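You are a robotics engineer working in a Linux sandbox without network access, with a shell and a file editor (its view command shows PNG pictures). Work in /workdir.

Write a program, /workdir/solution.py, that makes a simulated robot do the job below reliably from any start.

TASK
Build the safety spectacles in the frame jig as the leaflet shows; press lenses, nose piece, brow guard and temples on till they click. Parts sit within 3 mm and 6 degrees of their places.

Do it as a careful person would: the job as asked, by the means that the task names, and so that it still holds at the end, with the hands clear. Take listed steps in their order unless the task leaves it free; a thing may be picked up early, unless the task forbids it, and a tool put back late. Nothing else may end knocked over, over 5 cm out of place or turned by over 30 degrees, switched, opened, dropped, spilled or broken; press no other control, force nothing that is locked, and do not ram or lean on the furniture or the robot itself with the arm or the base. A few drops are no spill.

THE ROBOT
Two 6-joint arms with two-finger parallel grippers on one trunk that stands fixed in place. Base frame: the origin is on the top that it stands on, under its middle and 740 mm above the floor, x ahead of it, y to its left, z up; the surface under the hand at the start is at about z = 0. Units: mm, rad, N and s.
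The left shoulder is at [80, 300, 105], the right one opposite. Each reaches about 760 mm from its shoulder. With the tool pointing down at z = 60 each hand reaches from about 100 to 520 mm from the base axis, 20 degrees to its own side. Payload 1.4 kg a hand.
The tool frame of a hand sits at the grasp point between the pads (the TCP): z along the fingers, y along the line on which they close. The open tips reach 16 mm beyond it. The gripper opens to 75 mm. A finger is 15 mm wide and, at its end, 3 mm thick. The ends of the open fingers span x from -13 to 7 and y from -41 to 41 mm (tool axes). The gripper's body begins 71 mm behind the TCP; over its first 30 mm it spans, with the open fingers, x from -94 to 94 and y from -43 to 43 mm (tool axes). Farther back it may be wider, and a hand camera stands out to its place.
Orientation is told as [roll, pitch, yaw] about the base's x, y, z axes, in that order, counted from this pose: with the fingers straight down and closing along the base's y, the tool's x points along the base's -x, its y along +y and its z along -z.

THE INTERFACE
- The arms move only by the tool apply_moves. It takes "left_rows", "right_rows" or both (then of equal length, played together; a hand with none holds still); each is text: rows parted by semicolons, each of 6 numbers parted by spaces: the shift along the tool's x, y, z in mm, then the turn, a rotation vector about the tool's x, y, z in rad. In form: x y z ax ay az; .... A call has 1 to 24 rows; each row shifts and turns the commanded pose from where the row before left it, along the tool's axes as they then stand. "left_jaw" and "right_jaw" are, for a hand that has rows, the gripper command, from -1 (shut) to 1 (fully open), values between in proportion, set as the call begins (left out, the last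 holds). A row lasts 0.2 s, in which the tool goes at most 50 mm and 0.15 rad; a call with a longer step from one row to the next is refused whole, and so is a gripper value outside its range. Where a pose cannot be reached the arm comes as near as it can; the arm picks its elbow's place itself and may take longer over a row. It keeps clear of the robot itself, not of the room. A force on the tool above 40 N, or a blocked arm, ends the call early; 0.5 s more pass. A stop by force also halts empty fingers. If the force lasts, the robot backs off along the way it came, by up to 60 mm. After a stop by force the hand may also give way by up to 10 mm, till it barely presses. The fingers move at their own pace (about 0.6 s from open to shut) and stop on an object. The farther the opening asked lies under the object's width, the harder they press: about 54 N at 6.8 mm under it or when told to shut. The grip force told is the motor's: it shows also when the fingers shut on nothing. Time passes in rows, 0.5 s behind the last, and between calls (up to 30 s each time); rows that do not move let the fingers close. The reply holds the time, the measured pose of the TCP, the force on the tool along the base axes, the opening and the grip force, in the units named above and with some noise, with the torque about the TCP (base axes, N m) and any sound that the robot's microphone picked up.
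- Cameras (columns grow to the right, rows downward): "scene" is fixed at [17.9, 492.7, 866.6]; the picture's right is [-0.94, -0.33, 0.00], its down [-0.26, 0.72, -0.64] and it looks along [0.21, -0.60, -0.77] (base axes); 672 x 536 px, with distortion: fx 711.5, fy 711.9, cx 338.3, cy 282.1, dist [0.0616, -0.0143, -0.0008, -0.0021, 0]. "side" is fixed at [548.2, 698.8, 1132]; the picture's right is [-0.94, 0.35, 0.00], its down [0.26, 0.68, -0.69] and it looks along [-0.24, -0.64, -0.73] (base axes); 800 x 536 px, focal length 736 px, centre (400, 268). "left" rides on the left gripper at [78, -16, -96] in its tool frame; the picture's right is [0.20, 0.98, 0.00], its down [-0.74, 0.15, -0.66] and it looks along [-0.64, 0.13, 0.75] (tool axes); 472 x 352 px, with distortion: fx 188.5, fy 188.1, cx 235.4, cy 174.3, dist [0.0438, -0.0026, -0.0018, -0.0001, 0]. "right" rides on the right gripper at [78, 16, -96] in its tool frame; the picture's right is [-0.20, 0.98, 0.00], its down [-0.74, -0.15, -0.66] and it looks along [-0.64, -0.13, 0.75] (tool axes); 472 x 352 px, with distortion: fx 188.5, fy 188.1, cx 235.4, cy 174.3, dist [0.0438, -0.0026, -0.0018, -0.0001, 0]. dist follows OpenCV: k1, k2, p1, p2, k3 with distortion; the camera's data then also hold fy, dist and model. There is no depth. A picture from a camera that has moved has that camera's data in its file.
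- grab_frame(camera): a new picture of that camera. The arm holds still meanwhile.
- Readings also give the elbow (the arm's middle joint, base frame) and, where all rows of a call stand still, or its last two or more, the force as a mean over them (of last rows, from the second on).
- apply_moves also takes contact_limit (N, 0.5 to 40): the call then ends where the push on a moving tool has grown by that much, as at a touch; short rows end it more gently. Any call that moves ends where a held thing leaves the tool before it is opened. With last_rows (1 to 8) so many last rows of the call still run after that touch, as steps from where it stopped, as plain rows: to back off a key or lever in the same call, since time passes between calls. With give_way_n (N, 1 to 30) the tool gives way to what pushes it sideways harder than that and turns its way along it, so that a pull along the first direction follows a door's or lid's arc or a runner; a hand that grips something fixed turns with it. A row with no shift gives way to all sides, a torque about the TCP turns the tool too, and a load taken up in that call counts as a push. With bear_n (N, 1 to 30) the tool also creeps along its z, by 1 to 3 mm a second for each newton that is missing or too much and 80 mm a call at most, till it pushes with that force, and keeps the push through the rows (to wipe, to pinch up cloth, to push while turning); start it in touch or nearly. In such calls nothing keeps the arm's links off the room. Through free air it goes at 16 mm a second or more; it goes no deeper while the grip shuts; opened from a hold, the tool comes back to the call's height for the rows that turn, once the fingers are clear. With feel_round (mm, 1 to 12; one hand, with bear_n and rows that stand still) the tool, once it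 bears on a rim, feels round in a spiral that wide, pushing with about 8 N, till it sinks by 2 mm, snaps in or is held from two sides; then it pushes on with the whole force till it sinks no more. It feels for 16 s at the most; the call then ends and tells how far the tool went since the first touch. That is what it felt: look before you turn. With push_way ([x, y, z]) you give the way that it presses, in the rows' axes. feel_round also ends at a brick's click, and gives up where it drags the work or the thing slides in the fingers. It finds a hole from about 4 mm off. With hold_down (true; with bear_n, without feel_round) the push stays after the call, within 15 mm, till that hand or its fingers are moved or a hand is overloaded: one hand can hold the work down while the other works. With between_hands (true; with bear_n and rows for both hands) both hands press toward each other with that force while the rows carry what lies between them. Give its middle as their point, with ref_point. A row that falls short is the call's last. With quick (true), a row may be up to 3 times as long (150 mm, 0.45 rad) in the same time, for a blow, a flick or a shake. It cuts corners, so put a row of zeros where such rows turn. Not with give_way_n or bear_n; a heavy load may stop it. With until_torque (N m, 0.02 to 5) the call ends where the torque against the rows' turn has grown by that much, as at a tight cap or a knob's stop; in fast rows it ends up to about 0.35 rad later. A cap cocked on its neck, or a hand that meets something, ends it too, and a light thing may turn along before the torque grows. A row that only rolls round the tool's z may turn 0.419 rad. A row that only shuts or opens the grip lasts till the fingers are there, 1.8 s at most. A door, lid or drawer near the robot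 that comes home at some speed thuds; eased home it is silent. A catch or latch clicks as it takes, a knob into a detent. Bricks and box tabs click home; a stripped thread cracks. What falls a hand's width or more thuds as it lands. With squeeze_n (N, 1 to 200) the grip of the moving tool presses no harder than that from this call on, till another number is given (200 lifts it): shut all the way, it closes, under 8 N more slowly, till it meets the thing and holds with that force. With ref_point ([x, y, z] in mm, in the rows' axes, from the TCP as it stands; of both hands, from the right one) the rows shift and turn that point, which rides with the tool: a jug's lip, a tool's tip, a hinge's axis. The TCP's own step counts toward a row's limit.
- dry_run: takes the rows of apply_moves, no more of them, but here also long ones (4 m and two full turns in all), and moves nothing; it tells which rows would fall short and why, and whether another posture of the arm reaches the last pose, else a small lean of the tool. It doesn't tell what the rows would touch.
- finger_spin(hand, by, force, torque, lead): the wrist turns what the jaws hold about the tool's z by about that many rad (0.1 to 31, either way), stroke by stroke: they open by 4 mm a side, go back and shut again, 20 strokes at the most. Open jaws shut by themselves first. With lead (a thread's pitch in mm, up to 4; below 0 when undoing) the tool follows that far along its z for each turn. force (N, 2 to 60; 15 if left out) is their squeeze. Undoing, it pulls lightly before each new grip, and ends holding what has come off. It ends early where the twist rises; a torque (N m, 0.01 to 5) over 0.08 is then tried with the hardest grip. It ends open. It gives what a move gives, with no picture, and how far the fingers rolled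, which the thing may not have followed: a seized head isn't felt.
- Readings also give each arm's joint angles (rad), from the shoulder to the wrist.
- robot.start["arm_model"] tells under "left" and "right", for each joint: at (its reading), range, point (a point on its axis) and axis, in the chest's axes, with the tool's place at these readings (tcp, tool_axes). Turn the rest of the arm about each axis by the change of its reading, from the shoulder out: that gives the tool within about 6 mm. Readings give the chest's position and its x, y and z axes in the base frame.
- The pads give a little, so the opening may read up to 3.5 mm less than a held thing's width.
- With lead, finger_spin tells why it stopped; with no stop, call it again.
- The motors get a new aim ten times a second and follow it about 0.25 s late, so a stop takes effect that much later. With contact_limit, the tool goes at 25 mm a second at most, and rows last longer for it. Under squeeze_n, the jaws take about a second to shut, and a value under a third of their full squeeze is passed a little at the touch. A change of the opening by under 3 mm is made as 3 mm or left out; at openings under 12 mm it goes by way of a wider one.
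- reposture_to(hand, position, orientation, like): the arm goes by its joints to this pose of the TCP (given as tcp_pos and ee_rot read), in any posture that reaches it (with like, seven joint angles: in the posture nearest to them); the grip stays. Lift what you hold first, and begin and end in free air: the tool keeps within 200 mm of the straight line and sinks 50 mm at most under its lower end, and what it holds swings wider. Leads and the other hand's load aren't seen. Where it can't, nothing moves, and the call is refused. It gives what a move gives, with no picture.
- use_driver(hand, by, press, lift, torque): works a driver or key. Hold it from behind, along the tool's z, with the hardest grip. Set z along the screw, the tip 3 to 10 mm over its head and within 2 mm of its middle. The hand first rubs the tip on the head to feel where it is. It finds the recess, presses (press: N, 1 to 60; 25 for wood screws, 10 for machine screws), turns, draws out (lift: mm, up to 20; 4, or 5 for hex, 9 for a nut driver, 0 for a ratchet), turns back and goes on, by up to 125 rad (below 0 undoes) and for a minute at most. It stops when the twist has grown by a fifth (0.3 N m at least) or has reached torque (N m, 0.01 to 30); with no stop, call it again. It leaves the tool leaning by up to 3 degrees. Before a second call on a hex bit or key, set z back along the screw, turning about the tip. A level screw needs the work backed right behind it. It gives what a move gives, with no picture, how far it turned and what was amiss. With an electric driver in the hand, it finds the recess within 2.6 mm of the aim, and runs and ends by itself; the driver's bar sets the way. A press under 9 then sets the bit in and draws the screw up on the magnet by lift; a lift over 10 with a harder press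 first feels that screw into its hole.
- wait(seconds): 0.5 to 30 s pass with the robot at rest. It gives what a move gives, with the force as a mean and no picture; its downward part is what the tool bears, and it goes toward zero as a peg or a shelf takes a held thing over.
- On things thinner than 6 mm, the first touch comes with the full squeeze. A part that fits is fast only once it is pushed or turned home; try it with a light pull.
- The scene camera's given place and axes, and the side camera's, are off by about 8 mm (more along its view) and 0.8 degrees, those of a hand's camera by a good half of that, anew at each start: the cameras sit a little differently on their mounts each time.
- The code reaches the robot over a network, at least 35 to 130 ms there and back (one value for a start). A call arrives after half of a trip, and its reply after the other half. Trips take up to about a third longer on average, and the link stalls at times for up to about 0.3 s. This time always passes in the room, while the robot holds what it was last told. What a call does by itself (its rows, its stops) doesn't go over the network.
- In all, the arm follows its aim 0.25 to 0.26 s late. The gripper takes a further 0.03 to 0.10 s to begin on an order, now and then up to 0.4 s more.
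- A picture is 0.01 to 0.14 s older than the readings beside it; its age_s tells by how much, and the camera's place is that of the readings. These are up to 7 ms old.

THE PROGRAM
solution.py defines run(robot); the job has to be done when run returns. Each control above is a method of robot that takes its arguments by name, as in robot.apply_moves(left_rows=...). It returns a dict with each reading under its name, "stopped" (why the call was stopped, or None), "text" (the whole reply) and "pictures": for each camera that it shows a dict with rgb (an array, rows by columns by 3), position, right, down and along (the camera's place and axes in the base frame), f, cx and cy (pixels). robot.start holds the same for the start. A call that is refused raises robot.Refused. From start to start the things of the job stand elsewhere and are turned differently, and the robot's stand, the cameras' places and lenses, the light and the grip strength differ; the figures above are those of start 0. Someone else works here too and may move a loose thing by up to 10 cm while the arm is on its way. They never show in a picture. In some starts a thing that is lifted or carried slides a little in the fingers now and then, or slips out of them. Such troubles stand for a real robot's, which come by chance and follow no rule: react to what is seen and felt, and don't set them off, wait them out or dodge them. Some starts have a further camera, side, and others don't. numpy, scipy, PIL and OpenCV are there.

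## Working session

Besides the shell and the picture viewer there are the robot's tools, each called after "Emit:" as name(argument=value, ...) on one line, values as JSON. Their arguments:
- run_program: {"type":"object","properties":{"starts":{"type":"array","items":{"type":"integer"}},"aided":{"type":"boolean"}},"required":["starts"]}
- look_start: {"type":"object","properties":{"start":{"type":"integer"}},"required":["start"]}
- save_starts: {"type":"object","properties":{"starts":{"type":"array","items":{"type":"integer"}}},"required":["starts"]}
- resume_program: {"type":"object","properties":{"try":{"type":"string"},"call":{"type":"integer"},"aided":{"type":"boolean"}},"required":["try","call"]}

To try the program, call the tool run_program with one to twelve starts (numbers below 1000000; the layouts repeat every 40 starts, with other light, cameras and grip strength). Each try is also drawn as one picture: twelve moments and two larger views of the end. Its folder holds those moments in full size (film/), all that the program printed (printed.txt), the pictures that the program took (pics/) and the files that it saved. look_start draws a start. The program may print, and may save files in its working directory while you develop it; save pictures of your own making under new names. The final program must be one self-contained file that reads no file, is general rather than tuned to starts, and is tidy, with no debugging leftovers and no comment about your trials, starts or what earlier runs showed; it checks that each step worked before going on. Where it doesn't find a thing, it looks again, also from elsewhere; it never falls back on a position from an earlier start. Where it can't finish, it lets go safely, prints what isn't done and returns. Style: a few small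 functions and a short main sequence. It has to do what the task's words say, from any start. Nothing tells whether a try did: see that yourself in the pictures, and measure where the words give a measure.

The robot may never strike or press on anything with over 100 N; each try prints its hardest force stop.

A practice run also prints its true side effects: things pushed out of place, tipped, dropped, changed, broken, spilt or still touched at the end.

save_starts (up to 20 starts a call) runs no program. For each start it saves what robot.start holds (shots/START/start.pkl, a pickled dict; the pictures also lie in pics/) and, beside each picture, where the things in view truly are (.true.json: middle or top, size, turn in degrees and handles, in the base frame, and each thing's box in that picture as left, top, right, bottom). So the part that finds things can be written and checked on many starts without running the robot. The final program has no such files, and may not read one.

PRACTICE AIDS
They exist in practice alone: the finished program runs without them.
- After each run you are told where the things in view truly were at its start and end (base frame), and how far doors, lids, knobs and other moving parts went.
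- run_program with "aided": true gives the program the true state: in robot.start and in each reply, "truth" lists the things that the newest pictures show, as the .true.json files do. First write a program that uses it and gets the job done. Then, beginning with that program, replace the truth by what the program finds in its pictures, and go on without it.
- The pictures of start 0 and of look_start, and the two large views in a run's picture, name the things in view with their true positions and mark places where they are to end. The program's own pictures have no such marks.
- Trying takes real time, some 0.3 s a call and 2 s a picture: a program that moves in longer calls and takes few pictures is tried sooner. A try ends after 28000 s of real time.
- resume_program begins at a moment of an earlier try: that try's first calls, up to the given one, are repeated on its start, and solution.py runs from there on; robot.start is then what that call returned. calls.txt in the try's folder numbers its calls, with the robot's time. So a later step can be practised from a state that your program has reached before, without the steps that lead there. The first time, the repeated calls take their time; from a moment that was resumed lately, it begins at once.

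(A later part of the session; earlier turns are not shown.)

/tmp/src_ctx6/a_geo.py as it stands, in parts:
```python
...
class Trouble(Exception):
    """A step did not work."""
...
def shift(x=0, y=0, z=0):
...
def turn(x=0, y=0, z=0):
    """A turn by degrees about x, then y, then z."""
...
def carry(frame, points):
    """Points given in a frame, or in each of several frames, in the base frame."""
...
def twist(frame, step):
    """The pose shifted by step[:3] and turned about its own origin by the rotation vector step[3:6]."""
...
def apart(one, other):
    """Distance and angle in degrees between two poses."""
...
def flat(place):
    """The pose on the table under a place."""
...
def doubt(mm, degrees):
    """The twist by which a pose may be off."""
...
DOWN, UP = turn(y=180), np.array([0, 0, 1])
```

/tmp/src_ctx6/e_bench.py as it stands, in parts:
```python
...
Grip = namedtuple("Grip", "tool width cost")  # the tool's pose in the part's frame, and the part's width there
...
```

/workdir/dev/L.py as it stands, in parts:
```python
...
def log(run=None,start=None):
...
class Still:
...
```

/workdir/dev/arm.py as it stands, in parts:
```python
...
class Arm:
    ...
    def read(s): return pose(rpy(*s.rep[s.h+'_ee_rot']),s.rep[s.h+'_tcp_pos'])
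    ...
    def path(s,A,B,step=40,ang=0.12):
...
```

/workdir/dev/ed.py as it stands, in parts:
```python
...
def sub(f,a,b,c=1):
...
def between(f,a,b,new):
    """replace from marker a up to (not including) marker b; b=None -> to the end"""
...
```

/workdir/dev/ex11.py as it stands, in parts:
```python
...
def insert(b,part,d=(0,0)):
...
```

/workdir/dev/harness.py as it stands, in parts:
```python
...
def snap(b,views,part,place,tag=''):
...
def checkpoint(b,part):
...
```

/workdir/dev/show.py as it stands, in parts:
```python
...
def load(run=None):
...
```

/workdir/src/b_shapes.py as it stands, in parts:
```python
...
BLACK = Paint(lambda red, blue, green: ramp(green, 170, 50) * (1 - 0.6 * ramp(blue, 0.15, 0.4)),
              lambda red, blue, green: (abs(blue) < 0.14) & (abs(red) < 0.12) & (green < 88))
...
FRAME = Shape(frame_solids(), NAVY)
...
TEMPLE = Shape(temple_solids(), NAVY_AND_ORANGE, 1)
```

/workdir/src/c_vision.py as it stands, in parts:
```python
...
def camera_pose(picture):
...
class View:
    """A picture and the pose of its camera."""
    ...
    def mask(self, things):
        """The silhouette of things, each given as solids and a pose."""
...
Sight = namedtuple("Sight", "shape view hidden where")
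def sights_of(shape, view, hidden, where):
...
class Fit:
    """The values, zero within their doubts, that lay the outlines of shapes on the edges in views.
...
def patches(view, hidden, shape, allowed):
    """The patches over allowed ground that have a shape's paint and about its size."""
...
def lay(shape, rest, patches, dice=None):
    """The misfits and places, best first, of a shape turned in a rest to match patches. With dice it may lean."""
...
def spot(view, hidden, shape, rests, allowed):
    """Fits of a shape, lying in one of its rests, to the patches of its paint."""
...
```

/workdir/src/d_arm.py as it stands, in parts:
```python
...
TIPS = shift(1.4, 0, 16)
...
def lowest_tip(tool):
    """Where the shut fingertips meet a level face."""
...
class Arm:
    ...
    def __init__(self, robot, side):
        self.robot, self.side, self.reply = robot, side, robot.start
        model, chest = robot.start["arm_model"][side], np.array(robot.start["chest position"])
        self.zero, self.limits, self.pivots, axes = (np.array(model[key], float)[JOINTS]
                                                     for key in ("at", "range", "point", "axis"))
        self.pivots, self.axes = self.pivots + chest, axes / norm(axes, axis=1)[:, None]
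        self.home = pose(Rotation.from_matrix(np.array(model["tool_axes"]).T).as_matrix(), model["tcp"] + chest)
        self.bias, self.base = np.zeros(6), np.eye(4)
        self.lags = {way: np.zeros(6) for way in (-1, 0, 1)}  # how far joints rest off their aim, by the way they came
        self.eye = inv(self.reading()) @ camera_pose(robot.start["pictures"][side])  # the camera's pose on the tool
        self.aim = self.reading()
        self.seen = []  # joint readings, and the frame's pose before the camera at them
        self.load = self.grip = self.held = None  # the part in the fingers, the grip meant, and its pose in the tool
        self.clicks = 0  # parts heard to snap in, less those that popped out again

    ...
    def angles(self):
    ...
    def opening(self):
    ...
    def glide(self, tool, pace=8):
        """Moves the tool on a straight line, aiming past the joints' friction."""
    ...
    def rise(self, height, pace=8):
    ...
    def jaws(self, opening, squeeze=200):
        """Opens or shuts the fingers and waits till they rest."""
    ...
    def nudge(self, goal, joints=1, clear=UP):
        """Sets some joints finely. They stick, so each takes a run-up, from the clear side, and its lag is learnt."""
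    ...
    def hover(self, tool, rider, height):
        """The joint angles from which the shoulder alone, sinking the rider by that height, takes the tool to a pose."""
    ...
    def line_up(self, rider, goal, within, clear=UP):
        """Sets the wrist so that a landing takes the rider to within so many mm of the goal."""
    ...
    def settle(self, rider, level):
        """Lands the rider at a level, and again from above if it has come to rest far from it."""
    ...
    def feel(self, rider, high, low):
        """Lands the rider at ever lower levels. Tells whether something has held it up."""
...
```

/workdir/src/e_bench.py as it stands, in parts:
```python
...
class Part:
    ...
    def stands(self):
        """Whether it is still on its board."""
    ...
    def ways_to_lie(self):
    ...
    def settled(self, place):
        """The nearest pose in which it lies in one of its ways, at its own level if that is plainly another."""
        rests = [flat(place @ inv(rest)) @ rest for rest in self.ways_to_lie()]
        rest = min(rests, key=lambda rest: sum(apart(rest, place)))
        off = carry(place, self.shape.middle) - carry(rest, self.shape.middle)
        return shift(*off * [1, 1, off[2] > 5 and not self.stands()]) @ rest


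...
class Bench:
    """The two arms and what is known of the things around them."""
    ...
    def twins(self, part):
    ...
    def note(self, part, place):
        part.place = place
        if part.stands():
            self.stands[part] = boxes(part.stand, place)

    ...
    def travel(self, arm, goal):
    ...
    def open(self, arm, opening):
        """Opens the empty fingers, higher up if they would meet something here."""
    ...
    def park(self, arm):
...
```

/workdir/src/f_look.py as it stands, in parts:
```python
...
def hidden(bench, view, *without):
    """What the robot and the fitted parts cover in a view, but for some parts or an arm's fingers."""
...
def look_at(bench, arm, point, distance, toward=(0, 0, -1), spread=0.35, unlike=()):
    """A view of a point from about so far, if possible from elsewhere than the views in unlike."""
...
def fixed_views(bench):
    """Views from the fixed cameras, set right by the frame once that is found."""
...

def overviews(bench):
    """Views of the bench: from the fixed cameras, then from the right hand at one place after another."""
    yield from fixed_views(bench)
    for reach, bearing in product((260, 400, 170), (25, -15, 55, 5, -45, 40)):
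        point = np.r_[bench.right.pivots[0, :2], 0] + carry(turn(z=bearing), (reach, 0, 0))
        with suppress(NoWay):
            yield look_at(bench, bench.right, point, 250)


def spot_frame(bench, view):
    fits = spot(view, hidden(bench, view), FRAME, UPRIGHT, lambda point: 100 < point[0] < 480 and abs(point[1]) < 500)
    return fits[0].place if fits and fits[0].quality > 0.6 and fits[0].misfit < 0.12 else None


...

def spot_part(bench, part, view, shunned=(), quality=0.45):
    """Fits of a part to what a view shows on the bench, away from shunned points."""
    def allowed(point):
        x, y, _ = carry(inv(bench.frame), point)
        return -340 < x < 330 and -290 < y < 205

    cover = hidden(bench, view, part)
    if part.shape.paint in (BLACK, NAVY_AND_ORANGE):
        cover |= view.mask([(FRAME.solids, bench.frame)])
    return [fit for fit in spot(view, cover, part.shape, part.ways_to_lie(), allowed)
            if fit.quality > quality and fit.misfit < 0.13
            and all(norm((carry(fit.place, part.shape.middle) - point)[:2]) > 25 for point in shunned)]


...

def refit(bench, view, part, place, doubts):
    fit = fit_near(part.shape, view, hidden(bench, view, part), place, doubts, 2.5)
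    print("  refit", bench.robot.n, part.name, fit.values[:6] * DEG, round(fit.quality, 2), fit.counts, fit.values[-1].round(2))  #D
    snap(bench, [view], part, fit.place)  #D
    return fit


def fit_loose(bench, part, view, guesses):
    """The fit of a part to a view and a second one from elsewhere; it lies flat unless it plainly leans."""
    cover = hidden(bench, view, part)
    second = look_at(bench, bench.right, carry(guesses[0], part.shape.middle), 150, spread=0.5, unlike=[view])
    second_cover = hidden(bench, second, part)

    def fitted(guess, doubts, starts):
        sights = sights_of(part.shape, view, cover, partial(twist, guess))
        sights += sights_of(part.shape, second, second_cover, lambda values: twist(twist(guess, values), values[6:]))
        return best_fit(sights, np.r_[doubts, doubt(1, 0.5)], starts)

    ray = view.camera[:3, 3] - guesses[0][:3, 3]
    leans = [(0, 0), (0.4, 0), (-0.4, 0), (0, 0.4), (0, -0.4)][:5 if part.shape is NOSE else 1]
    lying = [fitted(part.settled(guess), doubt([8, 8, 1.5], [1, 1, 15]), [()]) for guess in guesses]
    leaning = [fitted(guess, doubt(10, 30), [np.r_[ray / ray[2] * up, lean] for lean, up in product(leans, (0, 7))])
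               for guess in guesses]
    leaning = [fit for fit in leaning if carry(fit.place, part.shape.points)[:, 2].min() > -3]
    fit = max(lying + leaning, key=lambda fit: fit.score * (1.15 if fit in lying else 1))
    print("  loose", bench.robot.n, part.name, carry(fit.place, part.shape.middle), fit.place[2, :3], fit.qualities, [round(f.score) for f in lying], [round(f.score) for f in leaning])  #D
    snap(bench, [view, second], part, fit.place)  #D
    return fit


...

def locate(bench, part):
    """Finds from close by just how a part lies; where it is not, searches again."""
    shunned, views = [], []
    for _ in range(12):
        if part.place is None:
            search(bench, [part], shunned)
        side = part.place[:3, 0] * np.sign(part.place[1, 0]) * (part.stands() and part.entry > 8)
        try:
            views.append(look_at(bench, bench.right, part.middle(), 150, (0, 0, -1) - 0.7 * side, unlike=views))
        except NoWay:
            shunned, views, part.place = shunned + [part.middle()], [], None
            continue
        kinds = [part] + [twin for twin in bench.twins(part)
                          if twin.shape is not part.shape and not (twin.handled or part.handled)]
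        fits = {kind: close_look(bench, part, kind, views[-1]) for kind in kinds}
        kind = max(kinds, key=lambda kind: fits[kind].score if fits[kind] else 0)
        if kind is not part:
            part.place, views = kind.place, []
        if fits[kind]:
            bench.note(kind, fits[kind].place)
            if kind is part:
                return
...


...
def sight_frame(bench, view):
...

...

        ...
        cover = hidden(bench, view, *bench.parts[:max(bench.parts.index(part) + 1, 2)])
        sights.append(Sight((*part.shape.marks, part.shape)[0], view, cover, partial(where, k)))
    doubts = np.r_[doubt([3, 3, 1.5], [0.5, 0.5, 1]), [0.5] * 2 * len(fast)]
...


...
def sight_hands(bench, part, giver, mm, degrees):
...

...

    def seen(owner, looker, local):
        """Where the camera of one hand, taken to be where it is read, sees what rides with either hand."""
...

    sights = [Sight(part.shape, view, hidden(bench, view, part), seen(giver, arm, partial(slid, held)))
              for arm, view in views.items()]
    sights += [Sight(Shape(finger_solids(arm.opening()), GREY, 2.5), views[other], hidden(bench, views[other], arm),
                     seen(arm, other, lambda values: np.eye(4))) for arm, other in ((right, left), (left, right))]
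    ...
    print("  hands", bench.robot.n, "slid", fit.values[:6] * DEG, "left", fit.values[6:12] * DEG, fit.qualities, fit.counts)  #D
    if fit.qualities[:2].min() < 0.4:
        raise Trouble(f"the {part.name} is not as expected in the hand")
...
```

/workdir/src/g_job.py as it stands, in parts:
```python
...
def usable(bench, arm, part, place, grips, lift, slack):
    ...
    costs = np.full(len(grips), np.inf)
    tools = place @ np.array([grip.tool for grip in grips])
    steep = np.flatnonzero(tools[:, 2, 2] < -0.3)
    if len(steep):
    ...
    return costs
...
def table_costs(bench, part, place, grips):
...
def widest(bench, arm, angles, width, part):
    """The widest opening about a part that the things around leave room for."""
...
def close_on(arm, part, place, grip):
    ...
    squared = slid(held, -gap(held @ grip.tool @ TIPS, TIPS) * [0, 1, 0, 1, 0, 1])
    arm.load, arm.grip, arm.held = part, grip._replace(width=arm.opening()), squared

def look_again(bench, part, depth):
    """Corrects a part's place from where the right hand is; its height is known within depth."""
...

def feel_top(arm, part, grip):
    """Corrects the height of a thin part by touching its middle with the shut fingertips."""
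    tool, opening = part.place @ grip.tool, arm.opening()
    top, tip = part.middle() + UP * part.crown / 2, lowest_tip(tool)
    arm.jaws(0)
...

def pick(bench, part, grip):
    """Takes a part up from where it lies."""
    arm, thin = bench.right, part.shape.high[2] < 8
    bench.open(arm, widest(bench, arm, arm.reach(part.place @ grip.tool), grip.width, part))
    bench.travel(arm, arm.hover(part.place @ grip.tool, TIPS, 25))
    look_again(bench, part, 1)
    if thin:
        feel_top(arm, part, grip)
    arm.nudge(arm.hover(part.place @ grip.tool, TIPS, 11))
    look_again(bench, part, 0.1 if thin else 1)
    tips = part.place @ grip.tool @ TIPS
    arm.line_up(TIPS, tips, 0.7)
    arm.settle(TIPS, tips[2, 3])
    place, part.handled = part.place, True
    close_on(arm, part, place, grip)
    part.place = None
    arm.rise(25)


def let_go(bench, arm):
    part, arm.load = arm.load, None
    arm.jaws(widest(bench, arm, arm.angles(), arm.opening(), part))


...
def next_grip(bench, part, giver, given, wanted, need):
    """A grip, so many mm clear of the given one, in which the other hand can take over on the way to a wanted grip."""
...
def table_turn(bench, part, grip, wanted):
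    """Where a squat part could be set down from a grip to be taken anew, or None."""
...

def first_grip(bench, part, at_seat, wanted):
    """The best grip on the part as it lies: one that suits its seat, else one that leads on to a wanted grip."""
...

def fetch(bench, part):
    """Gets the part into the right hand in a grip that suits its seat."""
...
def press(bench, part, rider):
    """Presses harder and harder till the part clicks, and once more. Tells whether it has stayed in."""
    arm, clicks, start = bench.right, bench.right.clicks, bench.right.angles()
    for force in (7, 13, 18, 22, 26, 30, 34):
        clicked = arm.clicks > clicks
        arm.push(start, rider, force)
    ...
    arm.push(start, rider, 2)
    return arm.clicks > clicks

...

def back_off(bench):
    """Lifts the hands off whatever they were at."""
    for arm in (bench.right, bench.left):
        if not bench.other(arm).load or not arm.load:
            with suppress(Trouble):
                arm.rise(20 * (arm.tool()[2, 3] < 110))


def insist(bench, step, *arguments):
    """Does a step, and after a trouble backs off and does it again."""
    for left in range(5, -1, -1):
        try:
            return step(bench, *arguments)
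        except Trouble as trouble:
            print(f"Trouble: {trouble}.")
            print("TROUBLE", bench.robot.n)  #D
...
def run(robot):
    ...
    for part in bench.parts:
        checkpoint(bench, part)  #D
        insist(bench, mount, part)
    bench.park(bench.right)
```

```bash
cd /workdir; cat > /tmp/e.py <<'E'
import sys; sys.path.insert(0,'dev')
from ed import *
sub('e_bench','off[2] > 5 and not','abs(off[2]) > 5 and not')
between('f_look','def overviews(bench)','def spot_frame','''def overviews(bench, near=None):
    """Views of the bench: of a point from the right hand, from the fixed cameras, then of one place after another."""
    views = []
    for _ in range(0 if near is None else 3):
        with suppress(NoWay):
            views.append(look_at(bench, bench.right, near, 210, unlike=views))
            yield views[-1]
    if bench.frame is not None:
        bench.park(bench.right)
    yield from fixed_views(bench)
    for reach, bearing in product((260, 400, 170), (25, -15, 55, 5, -45, 40)):
        point = np.r_[bench.right.pivots[0, :2], 0] + carry(turn(z=bearing), (reach, 0, 0))
        with suppress(NoWay):
            yield look_at(bench, bench.right, point, 250)


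''')
between('f_look','def spot_part(','def refit','''def known_things(bench, part, view):
    """What in a view is known not to be a part that is looked for."""
    things = [(other.shape.solids, other.place) for other in bench.parts if other.place is not None and other is not part]
    alike = part.shape is TEMPLE or part.shape.paint is BLACK and not part.handled
    return hidden(bench, view, part) | view.mask(things + [(FRAME.solids, bench.frame)] * alike)


def on_bench(bench, point):
    x, y, _ = carry(inv(bench.frame), point)
    return -440 < x < 335 and -330 < y < 215


def spot_part(bench, part, view, kind):
    """Fits of a kind of part to what in a view may be the part."""
    return spot(view, known_things(bench, part, view), kind.shape, kind.ways_to_lie(), partial(on_bench, bench))


def sighting(bench, part, view, shunned):
    """Roughly where a view shows a part, away from shunned points, or None. Where it fell, a poor likeness will do."""
    for fit in spot_part(bench, part, view, part):
        middle = carry(fit.place, part.shape.middle)
        fallen = part.lost_at is not None and norm(middle - part.lost_at) < 170
        if ((fallen or fit.quality > 0.45 and fit.misfit < 0.13)
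                and all(norm((middle - point)[:2]) > 25 for point in shunned)):
            print("found", bench.robot.n, part.name, middle, round(fit.quality, 2), round(fit.misfit, 3))  #D
            return fit.place
    return None


def search(bench, parts, shunned=()):
    """Finds roughly where parts are."""
    for view in overviews(bench, parts[0].lost_at):
        for part in parts:
            taken = [twin.middle() for twin in bench.twins(part) if twin.place is not None and twin.stands()]
            if part.place is None:
                bench.note(part, sighting(bench, part, view, [*shunned, *taken]))
        if all(part.place is not None for part in parts):
            return
    raise Trouble("not to be seen: " + ", ".join(part.name for part in parts if part.place is None))


''')
sub('e_bench','''        if part.stands():
            self.stands''','''        if part.stands() and place is not None:
            self.stands''')
between('f_look','def fit_loose(','def locate(','''def same_patch(patch, view, cover, shape):
    """The patch in another view that shows the same thing, in a list that is empty if there is none."""
    eye = patch.view.camera[:3, 3]
    line = eye + np.outer(np.linspace(0, 70, 30) - eye[2], patch.ray / patch.ray[2]) - view.camera[:3, 3]
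    options = [(norm(np.cross(line, other.ray), axis=1).min() / shape.size + abs(np.log(other.span / patch.span)) / 10, other)
               for other in patches(view, cover, shape, lambda point: True)]
    return [other for miss, other in sorted(options, key=lambda option: option[0])[:1] if miss < 0.3]


def fit_loose(bench, part, fits):
    """The fit of a part to the patch of the first of some fits and to a view from elsewhere. It may lean on things."""
    shape, first = part.shape, fits[0].patch
    view = look_at(bench, bench.right, carry(fits[0].place, shape.middle), 150, spread=0.5, unlike=[first.view])
    cover = known_things(bench, part, view)

    def fitted(guess, doubts):
        middle, back = shift(*carry(guess, shape.middle)), shift(*-carry(guess, shape.middle)) @ guess
        sights = sights_of(shape, first.view, first.hidden, lambda values: twist(middle, values) @ back)
        sights += sights_of(shape, view, cover, lambda values: twist(twist(middle, values), values[6:]) @ back)
        return Fit(sights, np.r_[doubts, doubt(1, 0.5)], (6, 4, 3, 2, 2))

    pair = [first] + same_patch(first, view, cover, shape)
    guesses = [lay(shape, rest, pair, bench.dice)[0][1] for rest in part.ways_to_lie()]
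    leaning = [fitted(guess, doubt(8, 20)) for guess in guesses + [fit.place for fit in fits[:2]]]
    leaning = sorted(leaning, key=lambda fit: -fit.score * (carry(fit.place, shape.points)[:, 2].min() > -4))
    lying = [fitted(part.settled(fit.place), doubt([8, 8, 2], [1, 1, 15])) for fit in leaning[:2] + fits[:1]]
    fit = max(lying + leaning[:1], key=lambda fit: fit.score * (1.15 if fit in lying else 1))
    print("  loose", bench.robot.n, part.name, len(pair), carry(fit.place, part.shape.middle), fit.place[2, :3], fit.qualities, [round(f.score) for f in lying], [round(f.score) for f in leaning])  #D
    snap(bench, [first.view, view], part, fit.place)  #D
    return fit


def close_look(bench, part, kind, view):
    """The fit of a kind of part to a view of where the part should be, or None."""
    fits = [fit for fit in spot_part(bench, part, view, kind)
            if norm(carry(fit.place, kind.shape.middle) - part.middle()) < (35 if part.stands() else 130)]
    print("locate", bench.robot.n, kind.name, " ".join(f"{f.quality:.2f}/{f.misfit:.3f}/{f.counts[0]}" for f in fits))  #D
    if part.stands():
        fit = max((refit(bench, view, kind, kind.settled(guess), doubt([5, 5, 1.5], [1, 1, 5]))
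                   for guess in [fit.place for fit in fits[:1]] + [part.place]), key=lambda fit: fit.score)
    elif fits:
        fit = fit_loose(bench, kind, fits)
    else:
        return None
    return fit if fit.share > 0.55 else None


''')
sub('f_look','Sight((*part.shape.marks, part.shape)[0], view','Sight(part.shape.faces[0][-1], view')
sub('f_look','''    sights = [Sight(part.shape, view, hidden(bench, view, part), seen(giver, arm, partial(slid, held)))
              for arm, view in views.items()]
    sights += [Sight''','''    sights = [sight for arm, view in views.items() for sight in
              sights_of(part.shape, view, hidden(bench, view, part), seen(giver, arm, partial(slid, held)))]
    sights += [Sight''')
sub('f_look','if fit.qualities[:2].min() < 0.4:','if fit.qualities[:-2].max() < 0.5 or fit.qualities[-2:].max() < 0.5:')
# ---- job
sub('g_job','''    tools = place @ np.array([grip.tool for grip in grips])
    steep''','''    tools = place @ np.array([grip.tool @ grip.skew for grip in grips])
    steep''')
between('g_job','def pick(bench','def let_go','''def pick(bench, part, grip):
    """Takes a part up from where it lies. At a low one, the fingertips go down till they meet the table."""
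    arm, thin, tool = bench.right, part.shape.high[2] < 8, grip.tool @ grip.skew
    bench.open(arm, widest(bench, arm, arm.reach(part.place @ tool), grip.width, part))
    bench.travel(arm, arm.hover(part.place @ tool, TIPS, 25))
    look_again(bench, part, 1)
    if thin:
        feel_top(arm, part, part.place @ tool)
    arm.nudge(arm.hover(part.place @ tool, TIPS, 11))
    look_again(bench, part, 0.1 if thin else 1)
    tips = part.place @ tool @ TIPS
    arm.line_up(TIPS, tips, 0.7)
    if not thin and part.entry > 8 and tips[2, 3] < carry(part.place, part.shape.points)[:, 2].min() + 7:
        arm.feel(TIPS, tips[2, 3], tips[2, 3] - 1.5)
    else:
        arm.settle(TIPS, tips[2, 3])
    place, part.handled = part.place, True
    close_on(arm, part, place, grip)
    part.place = None
    arm.rise(25)


''')
sub('g_job','def feel_top(arm, part, grip):','def feel_top(arm, part, tool):')
sub('g_job','''    tool, opening = part.place @ grip.tool, arm.opening()
    top, tip = part.middle() + UP * part.crown / 2, lowest_tip(tool)''','''    top, tip, opening = part.middle() + UP * part.crown / 2, lowest_tip(tool), arm.opening()''')
sub('g_job','grip._replace(width=arm.opening()), squared','Grip(grip.tool, arm.opening(), grip.cost), squared')
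between('g_job','def first_grip','def fetch','''def askew(grips, place):
    """The steeper of some grips, with the hand turned a little one way or another: the fingers square the part."""
    skews = [TIPS @ turn(x=lean, z=spin) @ inv(TIPS) for lean, spin in product((-14, 0, 14), (-16, 0, 16)) if lean or spin]
    return [grip._replace(skew=skew) for grip in grips if (place @ grip.tool)[2, 2] < -0.8 for skew in skews]


def first_grip(bench, part, at_seat, wanted):
    """The best grip on the part as it lies: one that suits its seat, else one that leads on to a wanted grip."""
    direct = table_costs(bench, part, part.place, part.grips) / 2 + at_seat
    print(part.name, "grips", np.isfinite(at_seat).sum(), "best", direct.min(), at_seat.min())  #D
    if direct.min() < np.inf:
        return part.grips[np.argmin(direct)]
    for grips in (part.grips, askew(part.grips, part.place)):
        costs = table_costs(bench, part, part.place, grips)
        print("  rough", np.isfinite(costs).sum(), costs.min())  #D
        for grip in [grips[k] for k in np.argsort(costs) if costs[k] < np.inf][:12]:
            if table_turn(bench, part, grip, wanted) is not None or next_grip(bench, part, bench.right, grip, wanted, 8):
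                return grip
    raise Trouble(f"no way to grip the {part.name}")


''')
sub('g_job','''    arm, clicks, start = bench.right, bench.right.clicks, bench.right.angles()
    for force in (7, 13, 18, 22, 26, 30, 34):
        clicked = arm.clicks > clicks''','''    arm, start = bench.right, bench.right.angles()
    for force in (7, 13, 18, 22, 26, 30, 34):
        clicked = arm.clicks > 0''')
sub('g_job','    return arm.clicks > clicks','    return arm.clicks > 0')
sub('d_arm','# parts heard to snap in, less those that popped out again','# how often the present part was heard to snap in, less how often it popped out')
between('g_job','def back_off','def insist','''def back_off(bench):
    """Takes the hands off whatever they were at."""
    for arm, other in ((bench.left, bench.right), (bench.right, bench.left)):
        with suppress(Trouble):
            if arm.tool()[2, 3] < 110:
                arm.rise(20)
            elif not arm.load and apart(arm.tool(), other.tool())[0] < 120:
                arm.jaws(45)
                arm.glide(arm.tool() @ shift(z=-35))
    with suppress(Trouble):
        if bench.frame is not None and not bench.left.load:
            bench.park(bench.left)


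''')
sub('g_job','''        checkpoint(bench, part)  #D
''','''        checkpoint(bench, part)  #D
        bench.right.clicks = 0
''')
E
python /tmp/e.py; cat > dev/q.py <<'E'
# regression: search on saved starts
from L import *
import time
exec(open('dev/tr.py').read())
for n in map(int,sys.argv[1:]):
    st=pickle.load(open(f'shots/{n}/start.pkl','rb')); things=[t for f in sorted(glob.glob(f'shots/{n}/pics/*.true.json')) for t in json.load(open(f))['things']]
    r=Still(st); r.n=0; b=Bench(r); t=time.process_time(); s=f'{n:2d}'
    pic=st['pictures']['scene']; v=View(pic,camera_pose(pic)); F=spot_frame(b,v)
    if F is None: print(n,'no frame'); continue
    b.frame=flat(F); pr=print; print=lambda *a:None
    for p in b.parts[6:]+b.parts[:6]:
        b.note(p,sighting(b,p,v,[q.middle() for q in b.twins(p) if q.place is not None]))
        C=[np.array(x['centre']) for x in things if p.name.split()[1] in x['name']]
        s+=f' {p.name[0]}{p.name.split()[1][:3]} '+('  -' if p.place is None else '%3.0f'%min([norm((p.middle()-c)[:2]) for c in C]+[999]))
    print=pr; print(s,'%.1fs'%(time.process_time()-t))
E
(python dev/q.py $(seq 0 19) > /tmp/p1.txt 2>&1 & python dev/q.py $(seq 20 32) $(seq 34 39) > /tmp/p2.txt 2>&1; wait); cat /tmp/p1.txt /tmp/p2.txt
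```

```text
found 0 right temple [ 318.26 -375.99   68.55] 0.99 0.021
found 0 left temple [ 382.85 -380.51   68.6 ] 0.99 0.021
found 0 right lens [243.24  -5.85  24.06] 0.86 0.057
found 0 left lens [174.07  -8.12  22.75] 0.79 0.04
found 0 nose piece [ 250.92 -254.5     6.41] 0.94 0.029
found 0 brow guard [ 460.39 -176.99    4.2 ] 0.99 0.022
found 0 right shield [ 241.7  -371.18   28.58] 0.93 0.056
found 0 left shield [ 177.42 -361.62   28.74] 0.98 0.051
 0 rtem  11 ltem  10 rlen  11 llen  11 npie  12 bgua  13 rshi  12 lshi  12 4.6s
found 0 right temple [ 382.36 -373.29   68.57] 0.99 0.018
found 0 left temple [ 317.27 -377.56   68.27] 1.0 0.022
found 0 right lens [303.16  32.84  22.85] 0.79 0.049
found 0 nose piece [ 456.89 -279.6     7.21] 0.91 0.032
found 0 brow guard [190.72 -61.88   4.51] 0.99 0.029
found 0 right shield [ 239.47 -380.15   29.27] 0.99 0.042
found 0 left shield [ 174.32 -379.79   29.28] 0.92 0.044
 1 rtem  14 ltem  13 rlen  18 llen   - npie  15 bgua  15 rshi  15 lshi  16 5.0s
found 0 right lens [358.99   1.41  24.06] 0.98 0.118
found 0 nose piece [412.38 -93.89   6.76] 0.85 0.048
found 0 brow guard [ 448.69 -216.02    4.98] 0.98 0.027
found 0 right shield [ 317.09 -428.86   29.33] 0.99 0.071
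found 0 left shield [ 252.33 -428.87   29.79] 0.95 0.061
 2 rtem   - ltem   - rlen   6 llen   - npie   8 bgua   8 rshi  12 lshi  11 3.4s
found 0 right temple [ 458.99 -283.89   68.79] 0.99 0.018
found 0 left temple [ 391.87 -284.3    68.96] 0.89 0.041
found 0 right lens [437.09 293.44  23.27] 0.76 0.107
found 0 nose piece [196.83 -58.49   7.33] 0.95 0.031
found 0 right shield [ 312.68 -284.52   29.58] 0.95 0.037
found 0 left shield [ 246.45 -280.78   29.71] 0.95 0.035
 3 rtem  30 ltem  29 rlen 236 llen   - npie  20 bgua   - rshi  28 lshi  26 3.8s
found 0 right temple [ 431.86 -464.86   68.7 ] 0.98 0.023
found 0 left temple [ 369.03 -474.71   68.57] 1.0 0.029
found 0 right lens [302.59 -85.17  23.49] 0.85 0.092
found 0 left lens [234.36 -78.4   23.55] 0.83 0.091
found 0 nose piece [453.5  -76.1    6.46] 0.84 0.063
found 0 brow guard [ 194.4  -259.92    4.15] 1.0 0.026
found 0 right shield [ 295.16 -489.2    28.77] 0.98 0.063
found 0 left shield [ 231.57 -495.94   29.14] 0.95 0.054
 4 rtem  34 ltem  34 rlen  22 llen  21 npie  16 bgua  25 rshi  33 lshi  35 3.6s
found 0 right temple [ 380.   -273.82   68.3 ] 0.99 0.018
found 0 left temple [ 445.25 -265.89   68.69] 0.95 0.019
found 0 right lens [252.56  83.72  23.17] 0.77 0.043
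found 0 nose piece [ 470.05 -150.19    6.93] 0.96 0.03
found 0 brow guard [212.02 -97.09   7.15] 0.97 0.019
found 0 right shield [ 302.64 -281.77   28.78] 0.89 0.053
found 0 left shield [ 237.79 -284.14   28.79] 0.98 0.045
 5 rtem   7 ltem   7 rlen   8 llen   - npie   7 bgua   6 rshi   7 lshi   7 3.6s
found 0 right temple [ 399.11 -305.02   68.53] 0.98 0.018
found 0 left temple [ 451.58 -285.     68.79] 0.68 0.068
found 0 right lens [334.75  71.04  24.63] 0.93 0.048
found 0 left lens [265.08  77.62  23.11] 0.96 0.033
found 0 nose piece [454.69 -34.75   6.6 ] 0.91 0.032
found 0 brow guard [ 462.55 -132.67    6.65] 0.98 0.018
found 0 right shield [ 320.35 -304.89   29.25] 0.98 0.039
found 0 left shield [ 254.69 -300.44   29.64] 0.98 0.034
 6 rtem  26 ltem   7 rlen  18 llen  18 npie  22 bgua  23 rshi  26 lshi  24 3.1s
found 0 right temple [ 398.4  -281.09   71.3 ] 0.65 0.111
found 0 right lens [296.03 105.41  24.42] 0.97 0.072
found 0 left lens [226.57  97.07  23.31] 0.82 0.069
found 0 nose piece [ 253.74 -116.3     6.31] 0.8 0.049
found 0 right shield [ 327.42 -284.08   29.02] 0.97 0.059
found 0 left shield [ 262.99 -273.73   29.2 ] 0.96 0.043
 7 rtem  28 ltem   - rlen  18 llen  17 npie  17 bgua   - rshi  18 lshi  19 4.4s
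found 0 right temple [ 322.52 -362.93   68.15] 1.0 0.018
found 0 left temple [ 385.03 -356.29   68.34] 1.0 0.019
found 0 right lens [369.58  46.99  25.01] 0.73 0.054
found 0 left lens [302.79  52.08  23.63] 0.76 0.057
found 0 nose piece [ 291.29 -234.53    8.8 ] 0.8 0.036
found 0 brow guard [163.47 -84.02   4.19] 0.97 0.024
found 0 right shield [ 265.25 -385.49   30.46] 0.6 0.037
 8 rtem  41 ltem  41 rlen  22 llen  21 npie  28 bgua  23 rshi  29 lshi   - 6.0s
found 0 right temple [ 350.63 -417.16   68.63] 1.0 0.02
found 0 right lens [304.2   11.44  23.66] 0.64 0.076
found 0 left lens [ 513.98 -497.82   22.49] 0.78 0.088
found 0 nose piece [360.54 -87.04   9.7 ] 0.71 0.031
found 0 brow guard [ 493.58 -283.35    5.08] 0.99 0.027
found 0 right shield [ 280.42 -381.1    29.63] 0.94 0.075
found 0 left shield [ 222.98 -347.59   29.66] 0.99 0.044
 9 rtem  22 ltem   - rlen  19 llen 528 npie  26 bgua  23 rshi  21 lshi  20 5.1s
found 0 right temple [ 354.16 -475.28   68.53] 0.99 0.017
found 0 left temple [ 294.75 -453.52   68.33] 0.98 0.018
found 0 right lens [284.64 -87.96  23.84] 0.77 0.06
found 0 left lens [215.86 -85.43  23.32] 0.95 0.044
found 0 nose piece [ 278.58 -267.29    6.33] 0.81 0.029
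found 0 brow guard [ 460.27 -233.76    4.46] 0.97 0.024
found 0 right shield [ 223.43 -429.12   28.34] 0.98 0.036
found 0 left shield [ 164.52 -403.33   29.31] 0.98 0.031
10 rtem  32 ltem  31 rlen  21 llen  22 npie  25 bgua  23 rshi  29 lshi  30 3.3s
found 0 right temple [ 367.65 -403.97   70.66] 0.91 0.049
found 0 right lens [267.05 -30.8   23.35] 0.77 0.049
found 0 left lens [337.45 -26.54  23.72] 0.74 0.08
found 0 nose piece [ 510.09 -348.81    7.04] 0.96 0.04
found 0 brow guard [ 484.51 -187.79    5.15] 0.96 0.022
found 0 right shield [ 284.37 -395.61   29.53] 0.94 0.05
found 0 left shield [ 221.89 -374.38   29.84] 0.98 0.05
11 rtem  22 ltem   - rlen  12 llen  13 npie  18 bgua  15 rshi  24 lshi  23 3.4s
found 0 right temple [ 459.16 -264.88   68.6 ] 0.98 0.017
found 0 left temple [ 391.54 -260.38   71.09] 0.8 0.043
found 0 nose piece [ 274.62 -137.66    6.56] 0.94 0.035
found 0 brow guard [132.09 -21.69   4.48] 1.0 0.02
found 0 right shield [ 317.51 -277.88   28.7 ] 0.96 0.032
found 0 left shield [ 252.41 -278.59   29.13] 0.99 0.028
12 rtem  10 ltem  16 rlen   - llen   - npie  11 bgua  11 rshi  10 lshi  10 5.9s
found 0 right temple [ 467.92 -250.69   69.61] 0.89 0.02
found 0 left temple [ 399.65 -255.88   70.65] 0.83 0.044
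found 0 right lens [144.44 301.16  22.97] 0.47 0.11
found 0 nose piece [ 491.75 -135.51    7.66] 0.92 0.044
found 0 brow guard [ 444.64 -125.31    4.88] 0.99 0.027
found 0 right shield [ 331.68 -286.76   29.08] 0.97 0.047
found 0 left shield [ 267.8  -297.92   29.6 ] 1.0 0.034
13 rtem  30 ltem  38 rlen 208 llen   - npie  26 bgua  25 rshi  29 lshi  29 4.4s
found 0 right temple [ 367.22 -381.25   69.8 ] 0.99 0.018
found 0 right lens [383.76  56.66  24.79] 0.67 0.04
found 0 left lens [311.21  67.56  23.04] 0.61 0.069
found 0 nose piece [155.17  -7.17   7.4 ] 0.88 0.034
found 0 brow guard [ 215.08 -145.18    5.19] 1.0 0.043
14 rtem  32 ltem   - rlen  13 llen   9 npie  14 bgua  18 rshi   - lshi   - 4.1s
found 0 right temple [ 420.29 -256.82   69.68] 0.69 0.046
found 0 right lens [346.11  76.47  25.2 ] 0.87 0.019
found 0 left lens [276.08  73.42  23.7 ] 0.97 0.022
found 0 brow guard [456.36 -71.48   4.66] 0.98 0.026
found 0 right shield [ 351.18 -276.4    29.26] 0.97 0.038
found 0 left shield [ 285.09 -277.12   29.71] 0.93 0.033
15 rtem  12 ltem   - rlen   5 llen   5 npie   - bgua   7 rshi   9 lshi   8 2.1s
found 0 right temple [ 404.8  -334.32   68.71] 0.65 0.07
found 0 right lens [379.36   1.09  25.36] 0.68 0.054
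found 0 left lens [310.38   7.89  24.02] 0.72 0.054
found 0 nose piece [229.31 -58.77   7.12] 0.84 0.042
found 0 brow guard [ 507.97 -160.58    6.65] 0.96 0.023
found 0 left shield [  98.73 -241.96   29.58] 0.65 0.042
16 rtem  14 ltem   - rlen  20 llen  20 npie  21 bgua  24 rshi   - lshi 206 3.8s
found 0 right temple [ 342.18 -361.52   68.36] 1.0 0.017
found 0 left temple [ 398.93 -325.21   67.9 ] 0.7 0.032
found 0 right lens [375.16  11.87  24.62] 0.84 0.025
found 0 left lens [305.78   8.67  22.94] 0.8 0.03
found 0 nose piece [ 408.32 -262.88    6.97] 0.85 0.032
found 0 brow guard [ 481.88 -192.25    4.56] 0.97 0.018
found 0 right shield [ 268.24 -383.46   28.2 ] 0.99 0.052
found 0 left shield [ 205.47 -396.55   29.09] 0.97 0.047
17 rtem  14 ltem  28 rlen  11 llen  10 npie  13 bgua  13 rshi  14 lshi  15 4.7s
found 0 right temple [ 367.74 -503.95   69.5 ] 0.98 0.015
found 0 right lens [370.16 -81.14  25.93] 0.7 0.043
found 0 left lens [299.29 -79.23  24.59] 0.76 0.04
found 0 nose piece [449.49 -70.7    7.3 ] 0.98 0.03
18 rtem   6 ltem   - rlen   4 llen   4 npie  13 bgua   - rshi   - lshi   - 4.6s
found 0 right temple [ 365.76 -403.21   69.19] 1.0 0.015
found 0 right lens [302.36  10.61  23.11] 0.82 0.04
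found 0 nose piece [182.19 -78.59   6.63] 0.98 0.047
found 0 brow guard [ 191.72 -210.82    4.91] 0.99 0.022
found 0 right shield [ 287.81 -392.05   29.07] 0.99 0.041
found 0 left shield [ 222.85 -377.98   29.87] 0.95 0.028
19 rtem  16 ltem   - rlen   7 llen   - npie   8 bgua   9 rshi  14 lshi  12 3.8s
found 0 right temple [ 374.7  -321.53   68.93] 0.98 0.018
found 0 left temple [ 431.6  -334.32   68.85] 0.82 0.019
found 0 right lens [296.56 108.31  23.48] 0.77 0.031
found 0 nose piece [ 443.25 -115.14    6.74] 0.92 0.032
found 0 brow guard [216.89 -70.26   8.85] 0.97 0.019
found 0 right shield [ 301.22 -293.54   28.73] 0.98 0.057
found 0 left shield [ 241.07 -265.32   29.82] 0.97 0.035
20 rtem   1 ltem  12 rlen   7 llen   - npie   3 bgua   6 rshi   2 lshi   2 3.6s
21 no frame
found 0 right temple [ 470.8  -270.61   68.21] 0.97 0.022
found 0 left temple [ 403.73 -262.26   68.66] 0.64 0.115
found 0 right lens [232.49 132.05  22.88] 0.72 0.032
found 0 nose piece [ 234.38 -141.63    6.55] 0.93 0.031
found 0 brow guard [288.25  42.11   4.01] 0.93 0.021
found 0 right shield [ 335.24 -313.28   28.46] 0.99 0.048
found 0 left shield [ 271.95 -326.46   29.12] 0.99 0.045
22 rtem  13 ltem  34 rlen  11 llen   - npie  11 bgua  11 rshi  11 lshi  11 3.2s
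found 0 right temple [ 466.45 -284.31   70.62] 0.8 0.038
found 0 left temple [ 389.03 -254.42   67.87] 0.7 0.09
found 0 right lens [163.27 128.97  24.22] 0.75 0.067
found 0 nose piece [225.64  28.33   7.37] 0.92 0.046
found 0 brow guard [203.21 -98.95   4.52] 1.0 0.026
found 0 right shield [ 330.75 -288.59   28.98] 0.97 0.043
found 0 left shield [ 265.29 -280.74   29.75] 0.96 0.043
23 rtem  20 ltem  49 rlen  11 llen   - npie   8 bgua   9 rshi  10 lshi  11 5.7s
found 0 right temple [ 386.53 -314.86   69.21] 0.99 0.019
found 0 left temple [ 442.07 -274.81   71.28] 0.77 0.065
found 0 right lens [391.1   72.18  24.77] 0.63 0.044
found 0 left lens [323.17  72.05  23.96] 0.81 0.045
found 0 nose piece [232.31 122.96   6.94] 0.99 0.036
found 0 brow guard [ 485.03 -163.78    8.3 ] 1.0 0.021
found 0 right shield [ 313.28 -343.02   28.01] 0.95 0.068
24 rtem  32 ltem  19 rlen  22 llen  24 npie  23 bgua  29 rshi  35 lshi   - 3.9s
found 0 right temple [ 457.81 -283.83   68.72] 0.83 0.023
found 0 left temple [ 406.45 -264.43   69.65] 0.74 0.074
found 0 right lens [311.11 122.18  22.39] 0.98 0.024
found 0 left lens [241.46 130.31  22.8 ] 0.98 0.024
found 0 nose piece [469.88 -62.48   6.51] 0.98 0.029
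found 0 brow guard [ 469.58 -148.58    4.35] 0.95 0.015
found 0 right shield [ 313.22 -267.26   28.56] 0.95 0.047
found 0 left shield [ 250.29 -252.05   29.94] 0.92 0.042
25 rtem  13 ltem  26 rlen  10 llen  11 npie  11 bgua  10 rshi  10 lshi  11 4.7s
found 0 right temple [ 493.89 -280.4    69.6 ] 0.87 0.019
found 0 left temple [ 431.9  -267.89   70.76] 0.88 0.055
found 0 right lens [301.31 120.22  23.38] 0.77 0.042
found 0 nose piece [166.39  19.15   6.23] 0.92 0.032
found 0 brow guard [483.58 -92.47   5.11] 0.93 0.021
found 0 right shield [ 351.31 -282.92   29.43] 0.94 0.038
found 0 left shield [ 285.45 -279.72   29.58] 0.96 0.034
26 rtem  10 ltem  18 rlen   7 llen   - npie   7 bgua  11 rshi   9 lshi   8 3.8s
found 0 right temple [ 400.12 -332.5    70.64] 0.88 0.035
found 0 right lens [290.2   28.33  24.65] 0.78 0.059
found 0 left lens [211.6   29.07  22.82] 0.55 0.054
found 0 nose piece [437.56 -81.5    6.22] 0.83 0.076
found 0 brow guard [ 451.89 -241.51    4.98] 0.96 0.024
27 rtem  33 ltem   - rlen  20 llen  25 npie  21 bgua  24 rshi   - lshi   - 6.2s
found 0 right temple [ 472.86 -286.65   70.57] 0.78 0.026
found 0 left temple [ 400.28 -259.64   69.16] 0.62 0.095
found 0 right lens [269.86 131.51  24.74] 0.75 0.047
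found 0 left lens [202.47 132.6   22.31] 0.88 0.031
found 0 nose piece [ 260.43 -107.36    6.25] 0.76 0.035
found 0 right shield [ 338.05 -294.94   29.04] 0.99 0.044
found 0 left shield [ 273.45 -289.71   29.69] 0.97 0.035
28 rtem  18 ltem  40 rlen  10 llen   8 npie   6 bgua   - rshi   4 lshi   4 4.0s
found 0 right temple [ 359.67 -372.63   68.61] 0.99 0.019
found 0 left temple [ 413.96 -384.72   69.24] 0.8 0.026
found 0 right lens [278.04  13.59  23.85] 0.91 0.028
found 0 left lens [209.81  24.8   22.5 ] 0.97 0.027
found 0 nose piece [260.02 -91.9    6.9 ] 0.99 0.04
found 0 brow guard [ 282.47 -196.34    4.02] 0.93 0.021
found 0 right shield [ 287.13 -347.95   28.91] 0.96 0.04
29 rtem  14 ltem  25 rlen  11 llen  10 npie  11 bgua  12 rshi  14 lshi   - 5.7s
found 0 right temple [ 354.92 -366.57   68.59] 0.99 0.016
found 0 left temple [ 414.99 -384.41   69.05] 0.98 0.02
found 0 right lens [336.64  -4.18  25.36] 0.72 0.05
found 0 left lens [268.96  -5.01  24.53] 0.82 0.056
found 0 nose piece [ 299.24 -198.68    6.31] 0.76 0.029
found 0 brow guard [ 196.19 -151.52    5.65] 0.65 0.086
30 rtem  25 ltem  27 rlen  19 llen  18 npie  10 bgua  28 rshi   - lshi   - 4.9s
found 0 right temple [ 389.19 -270.5    68.47] 0.99 0.018
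found 0 left temple [ 443.8  -267.69   69.4 ] 0.64 0.045
found 0 right lens [296.63 129.44  23.43] 0.93 0.033
found 0 left lens [229.41 141.42  21.17] 0.88 0.043
found 0 nose piece [ 413.57 -104.06    6.63] 0.97 0.033
found 0 brow guard [226.46 -60.51   3.94] 0.94 0.029
found 0 right shield [ 313.96 -260.12   28.61] 0.99 0.042
found 0 left shield [ 250.81 -246.85   29.58] 0.93 0.034
31 rtem  21 ltem  37 rlen  14 llen  11 npie  18 bgua  14 rshi  20 lshi  19 5.6s
found 0 right temple [ 297.54 -412.19   68.63] 0.98 0.018
found 0 left temple [ 352.48 -388.45   68.25] 0.54 0.115
found 0 right lens [316.08 -14.2   24.93] 0.83 0.026
found 0 left lens [246.89  -3.94  23.41] 0.88 0.023
found 0 nose piece [ 178.61 -207.93    7.17] 0.92 0.029
found 0 brow guard [ 479.93 -326.63    6.1 ] 1.0 0.036
found 0 right shield [ 219.97 -400.57   29.71] 0.94 0.048
found 0 left shield [ 155.57 -386.61   29.71] 0.92 0.04
32 rtem  31 ltem  31 rlen  20 llen  18 npie  24 bgua  30 rshi  29 lshi  28 4.0s
found 0 right temple [ 451.1  -286.03   68.73] 0.86 0.02
found 0 right lens [344.34  89.58  22.67] 0.98 0.04
found 0 left lens [274.52  86.71  22.69] 0.96 0.039
found 0 nose piece [418.99   0.01   6.07] 0.66 0.033
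found 0 brow guard [ 191.86 -168.96    4.42] 0.99 0.021
found 0 right shield [ 305.05 -302.23   28.86] 0.97 0.127
found 0 left shield [ 240.05 -302.55   29.42] 0.95 0.096
34 rtem   9 ltem   - rlen   6 llen   6 npie   7 bgua   7 rshi   7 lshi   8 4.1s
found 0 right temple [ 306.93 -487.23   68.81] 0.99 0.021
found 0 left temple [ 371.07 -477.52   69.66] 1.0 0.028
found 0 right lens [331.32 -70.69  24.31] 0.72 0.045
found 0 left lens [262.39 -74.47  24.4 ] 0.75 0.058
found 0 nose piece [ 387.07 -172.94    9.94] 0.94 0.034
found 0 brow guard [ 217.5  -291.94    5.01] 1.0 0.025
found 0 right shield [ 229.46 -497.57   29.51] 0.96 0.045
35 rtem   9 ltem   7 rlen   5 llen   3 npie   4 bgua   4 rshi   9 lshi   - 2.7s
found 0 right temple [ 374.45 -251.26   68.31] 0.99 0.016
found 0 left temple [ 437.67 -243.69   69.33] 0.8 0.024
found 0 right lens [316.46 130.29  23.91] 0.96 0.025
found 0 left lens [247.45 125.51  22.51] 0.97 0.029
found 0 nose piece [456.29 118.23   8.44] 0.59 0.079
found 0 brow guard [442.36 -78.49   3.99] 1.0 0.02
found 0 right shield [ 297.6  -258.03   29.23] 0.87 0.04
found 0 left shield [ 233.1  -259.54   29.19] 0.98 0.039
36 rtem  28 ltem  33 rlen  26 llen  24 npie  24 bgua  28 rshi  27 lshi  27 2.8s
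found 0 right temple [ 475.65 -289.15   70.61] 0.99 0.018
found 0 left temple [ 399.93 -258.58   68.83] 0.67 0.085
found 0 right lens [292.64  79.7   25.87] 0.89 0.02
found 0 left lens [222.17  68.91  24.27] 0.94 0.022
found 0 nose piece [422.32  53.81   7.41] 0.96 0.019
found 0 brow guard [ 306.33 -392.09    4.69] 1.0 0.026
found 0 right shield [ 327.49 -276.59   30.16] 0.98 0.031
found 0 left shield [ 260.02 -266.15   30.2 ] 0.99 0.025
37 rtem  46 ltem  25 rlen  27 llen  26 npie  39 bgua  45 rshi  41 lshi  38 2.3s
found 0 right temple [ 367.41 -290.91   68.34] 0.98 0.021
found 0 right lens [331.65  53.02  23.68] 0.9 0.039
found 0 left lens [264.37  50.43  21.44] 0.93 0.041
found 0 nose piece [229.32 -40.08   6.06] 0.9 0.038
found 0 brow guard [ 432.24 -115.68    2.46] 0.99 0.024
found 0 right shield [ 292.65 -296.17   28.73] 0.89 0.041
found 0 left shield [ 229.66 -296.54   28.62] 0.94 0.04
38 rtem  28 ltem   - rlen  17 llen  15 npie  17 bgua  20 rshi  27 lshi  26 3.3s
found 0 right temple [ 316.52 -458.89   69.16] 0.99 0.025
found 0 right lens [292.12 -85.95  23.64] 0.79 0.059
found 0 left lens [223.76 -90.85  23.13] 0.93 0.044
found 0 nose piece [369.3  -32.26   6.55] 0.72 0.035
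found 0 brow guard [ 467.42 -308.1     2.12] 0.94 0.027
found 0 right shield [ 243.52 -478.9    28.58] 0.71 0.1
39 rtem  31 ltem   - rlen  19 llen  18 npie  14 bgua  24 rshi  29 lshi   - 5.2s
```

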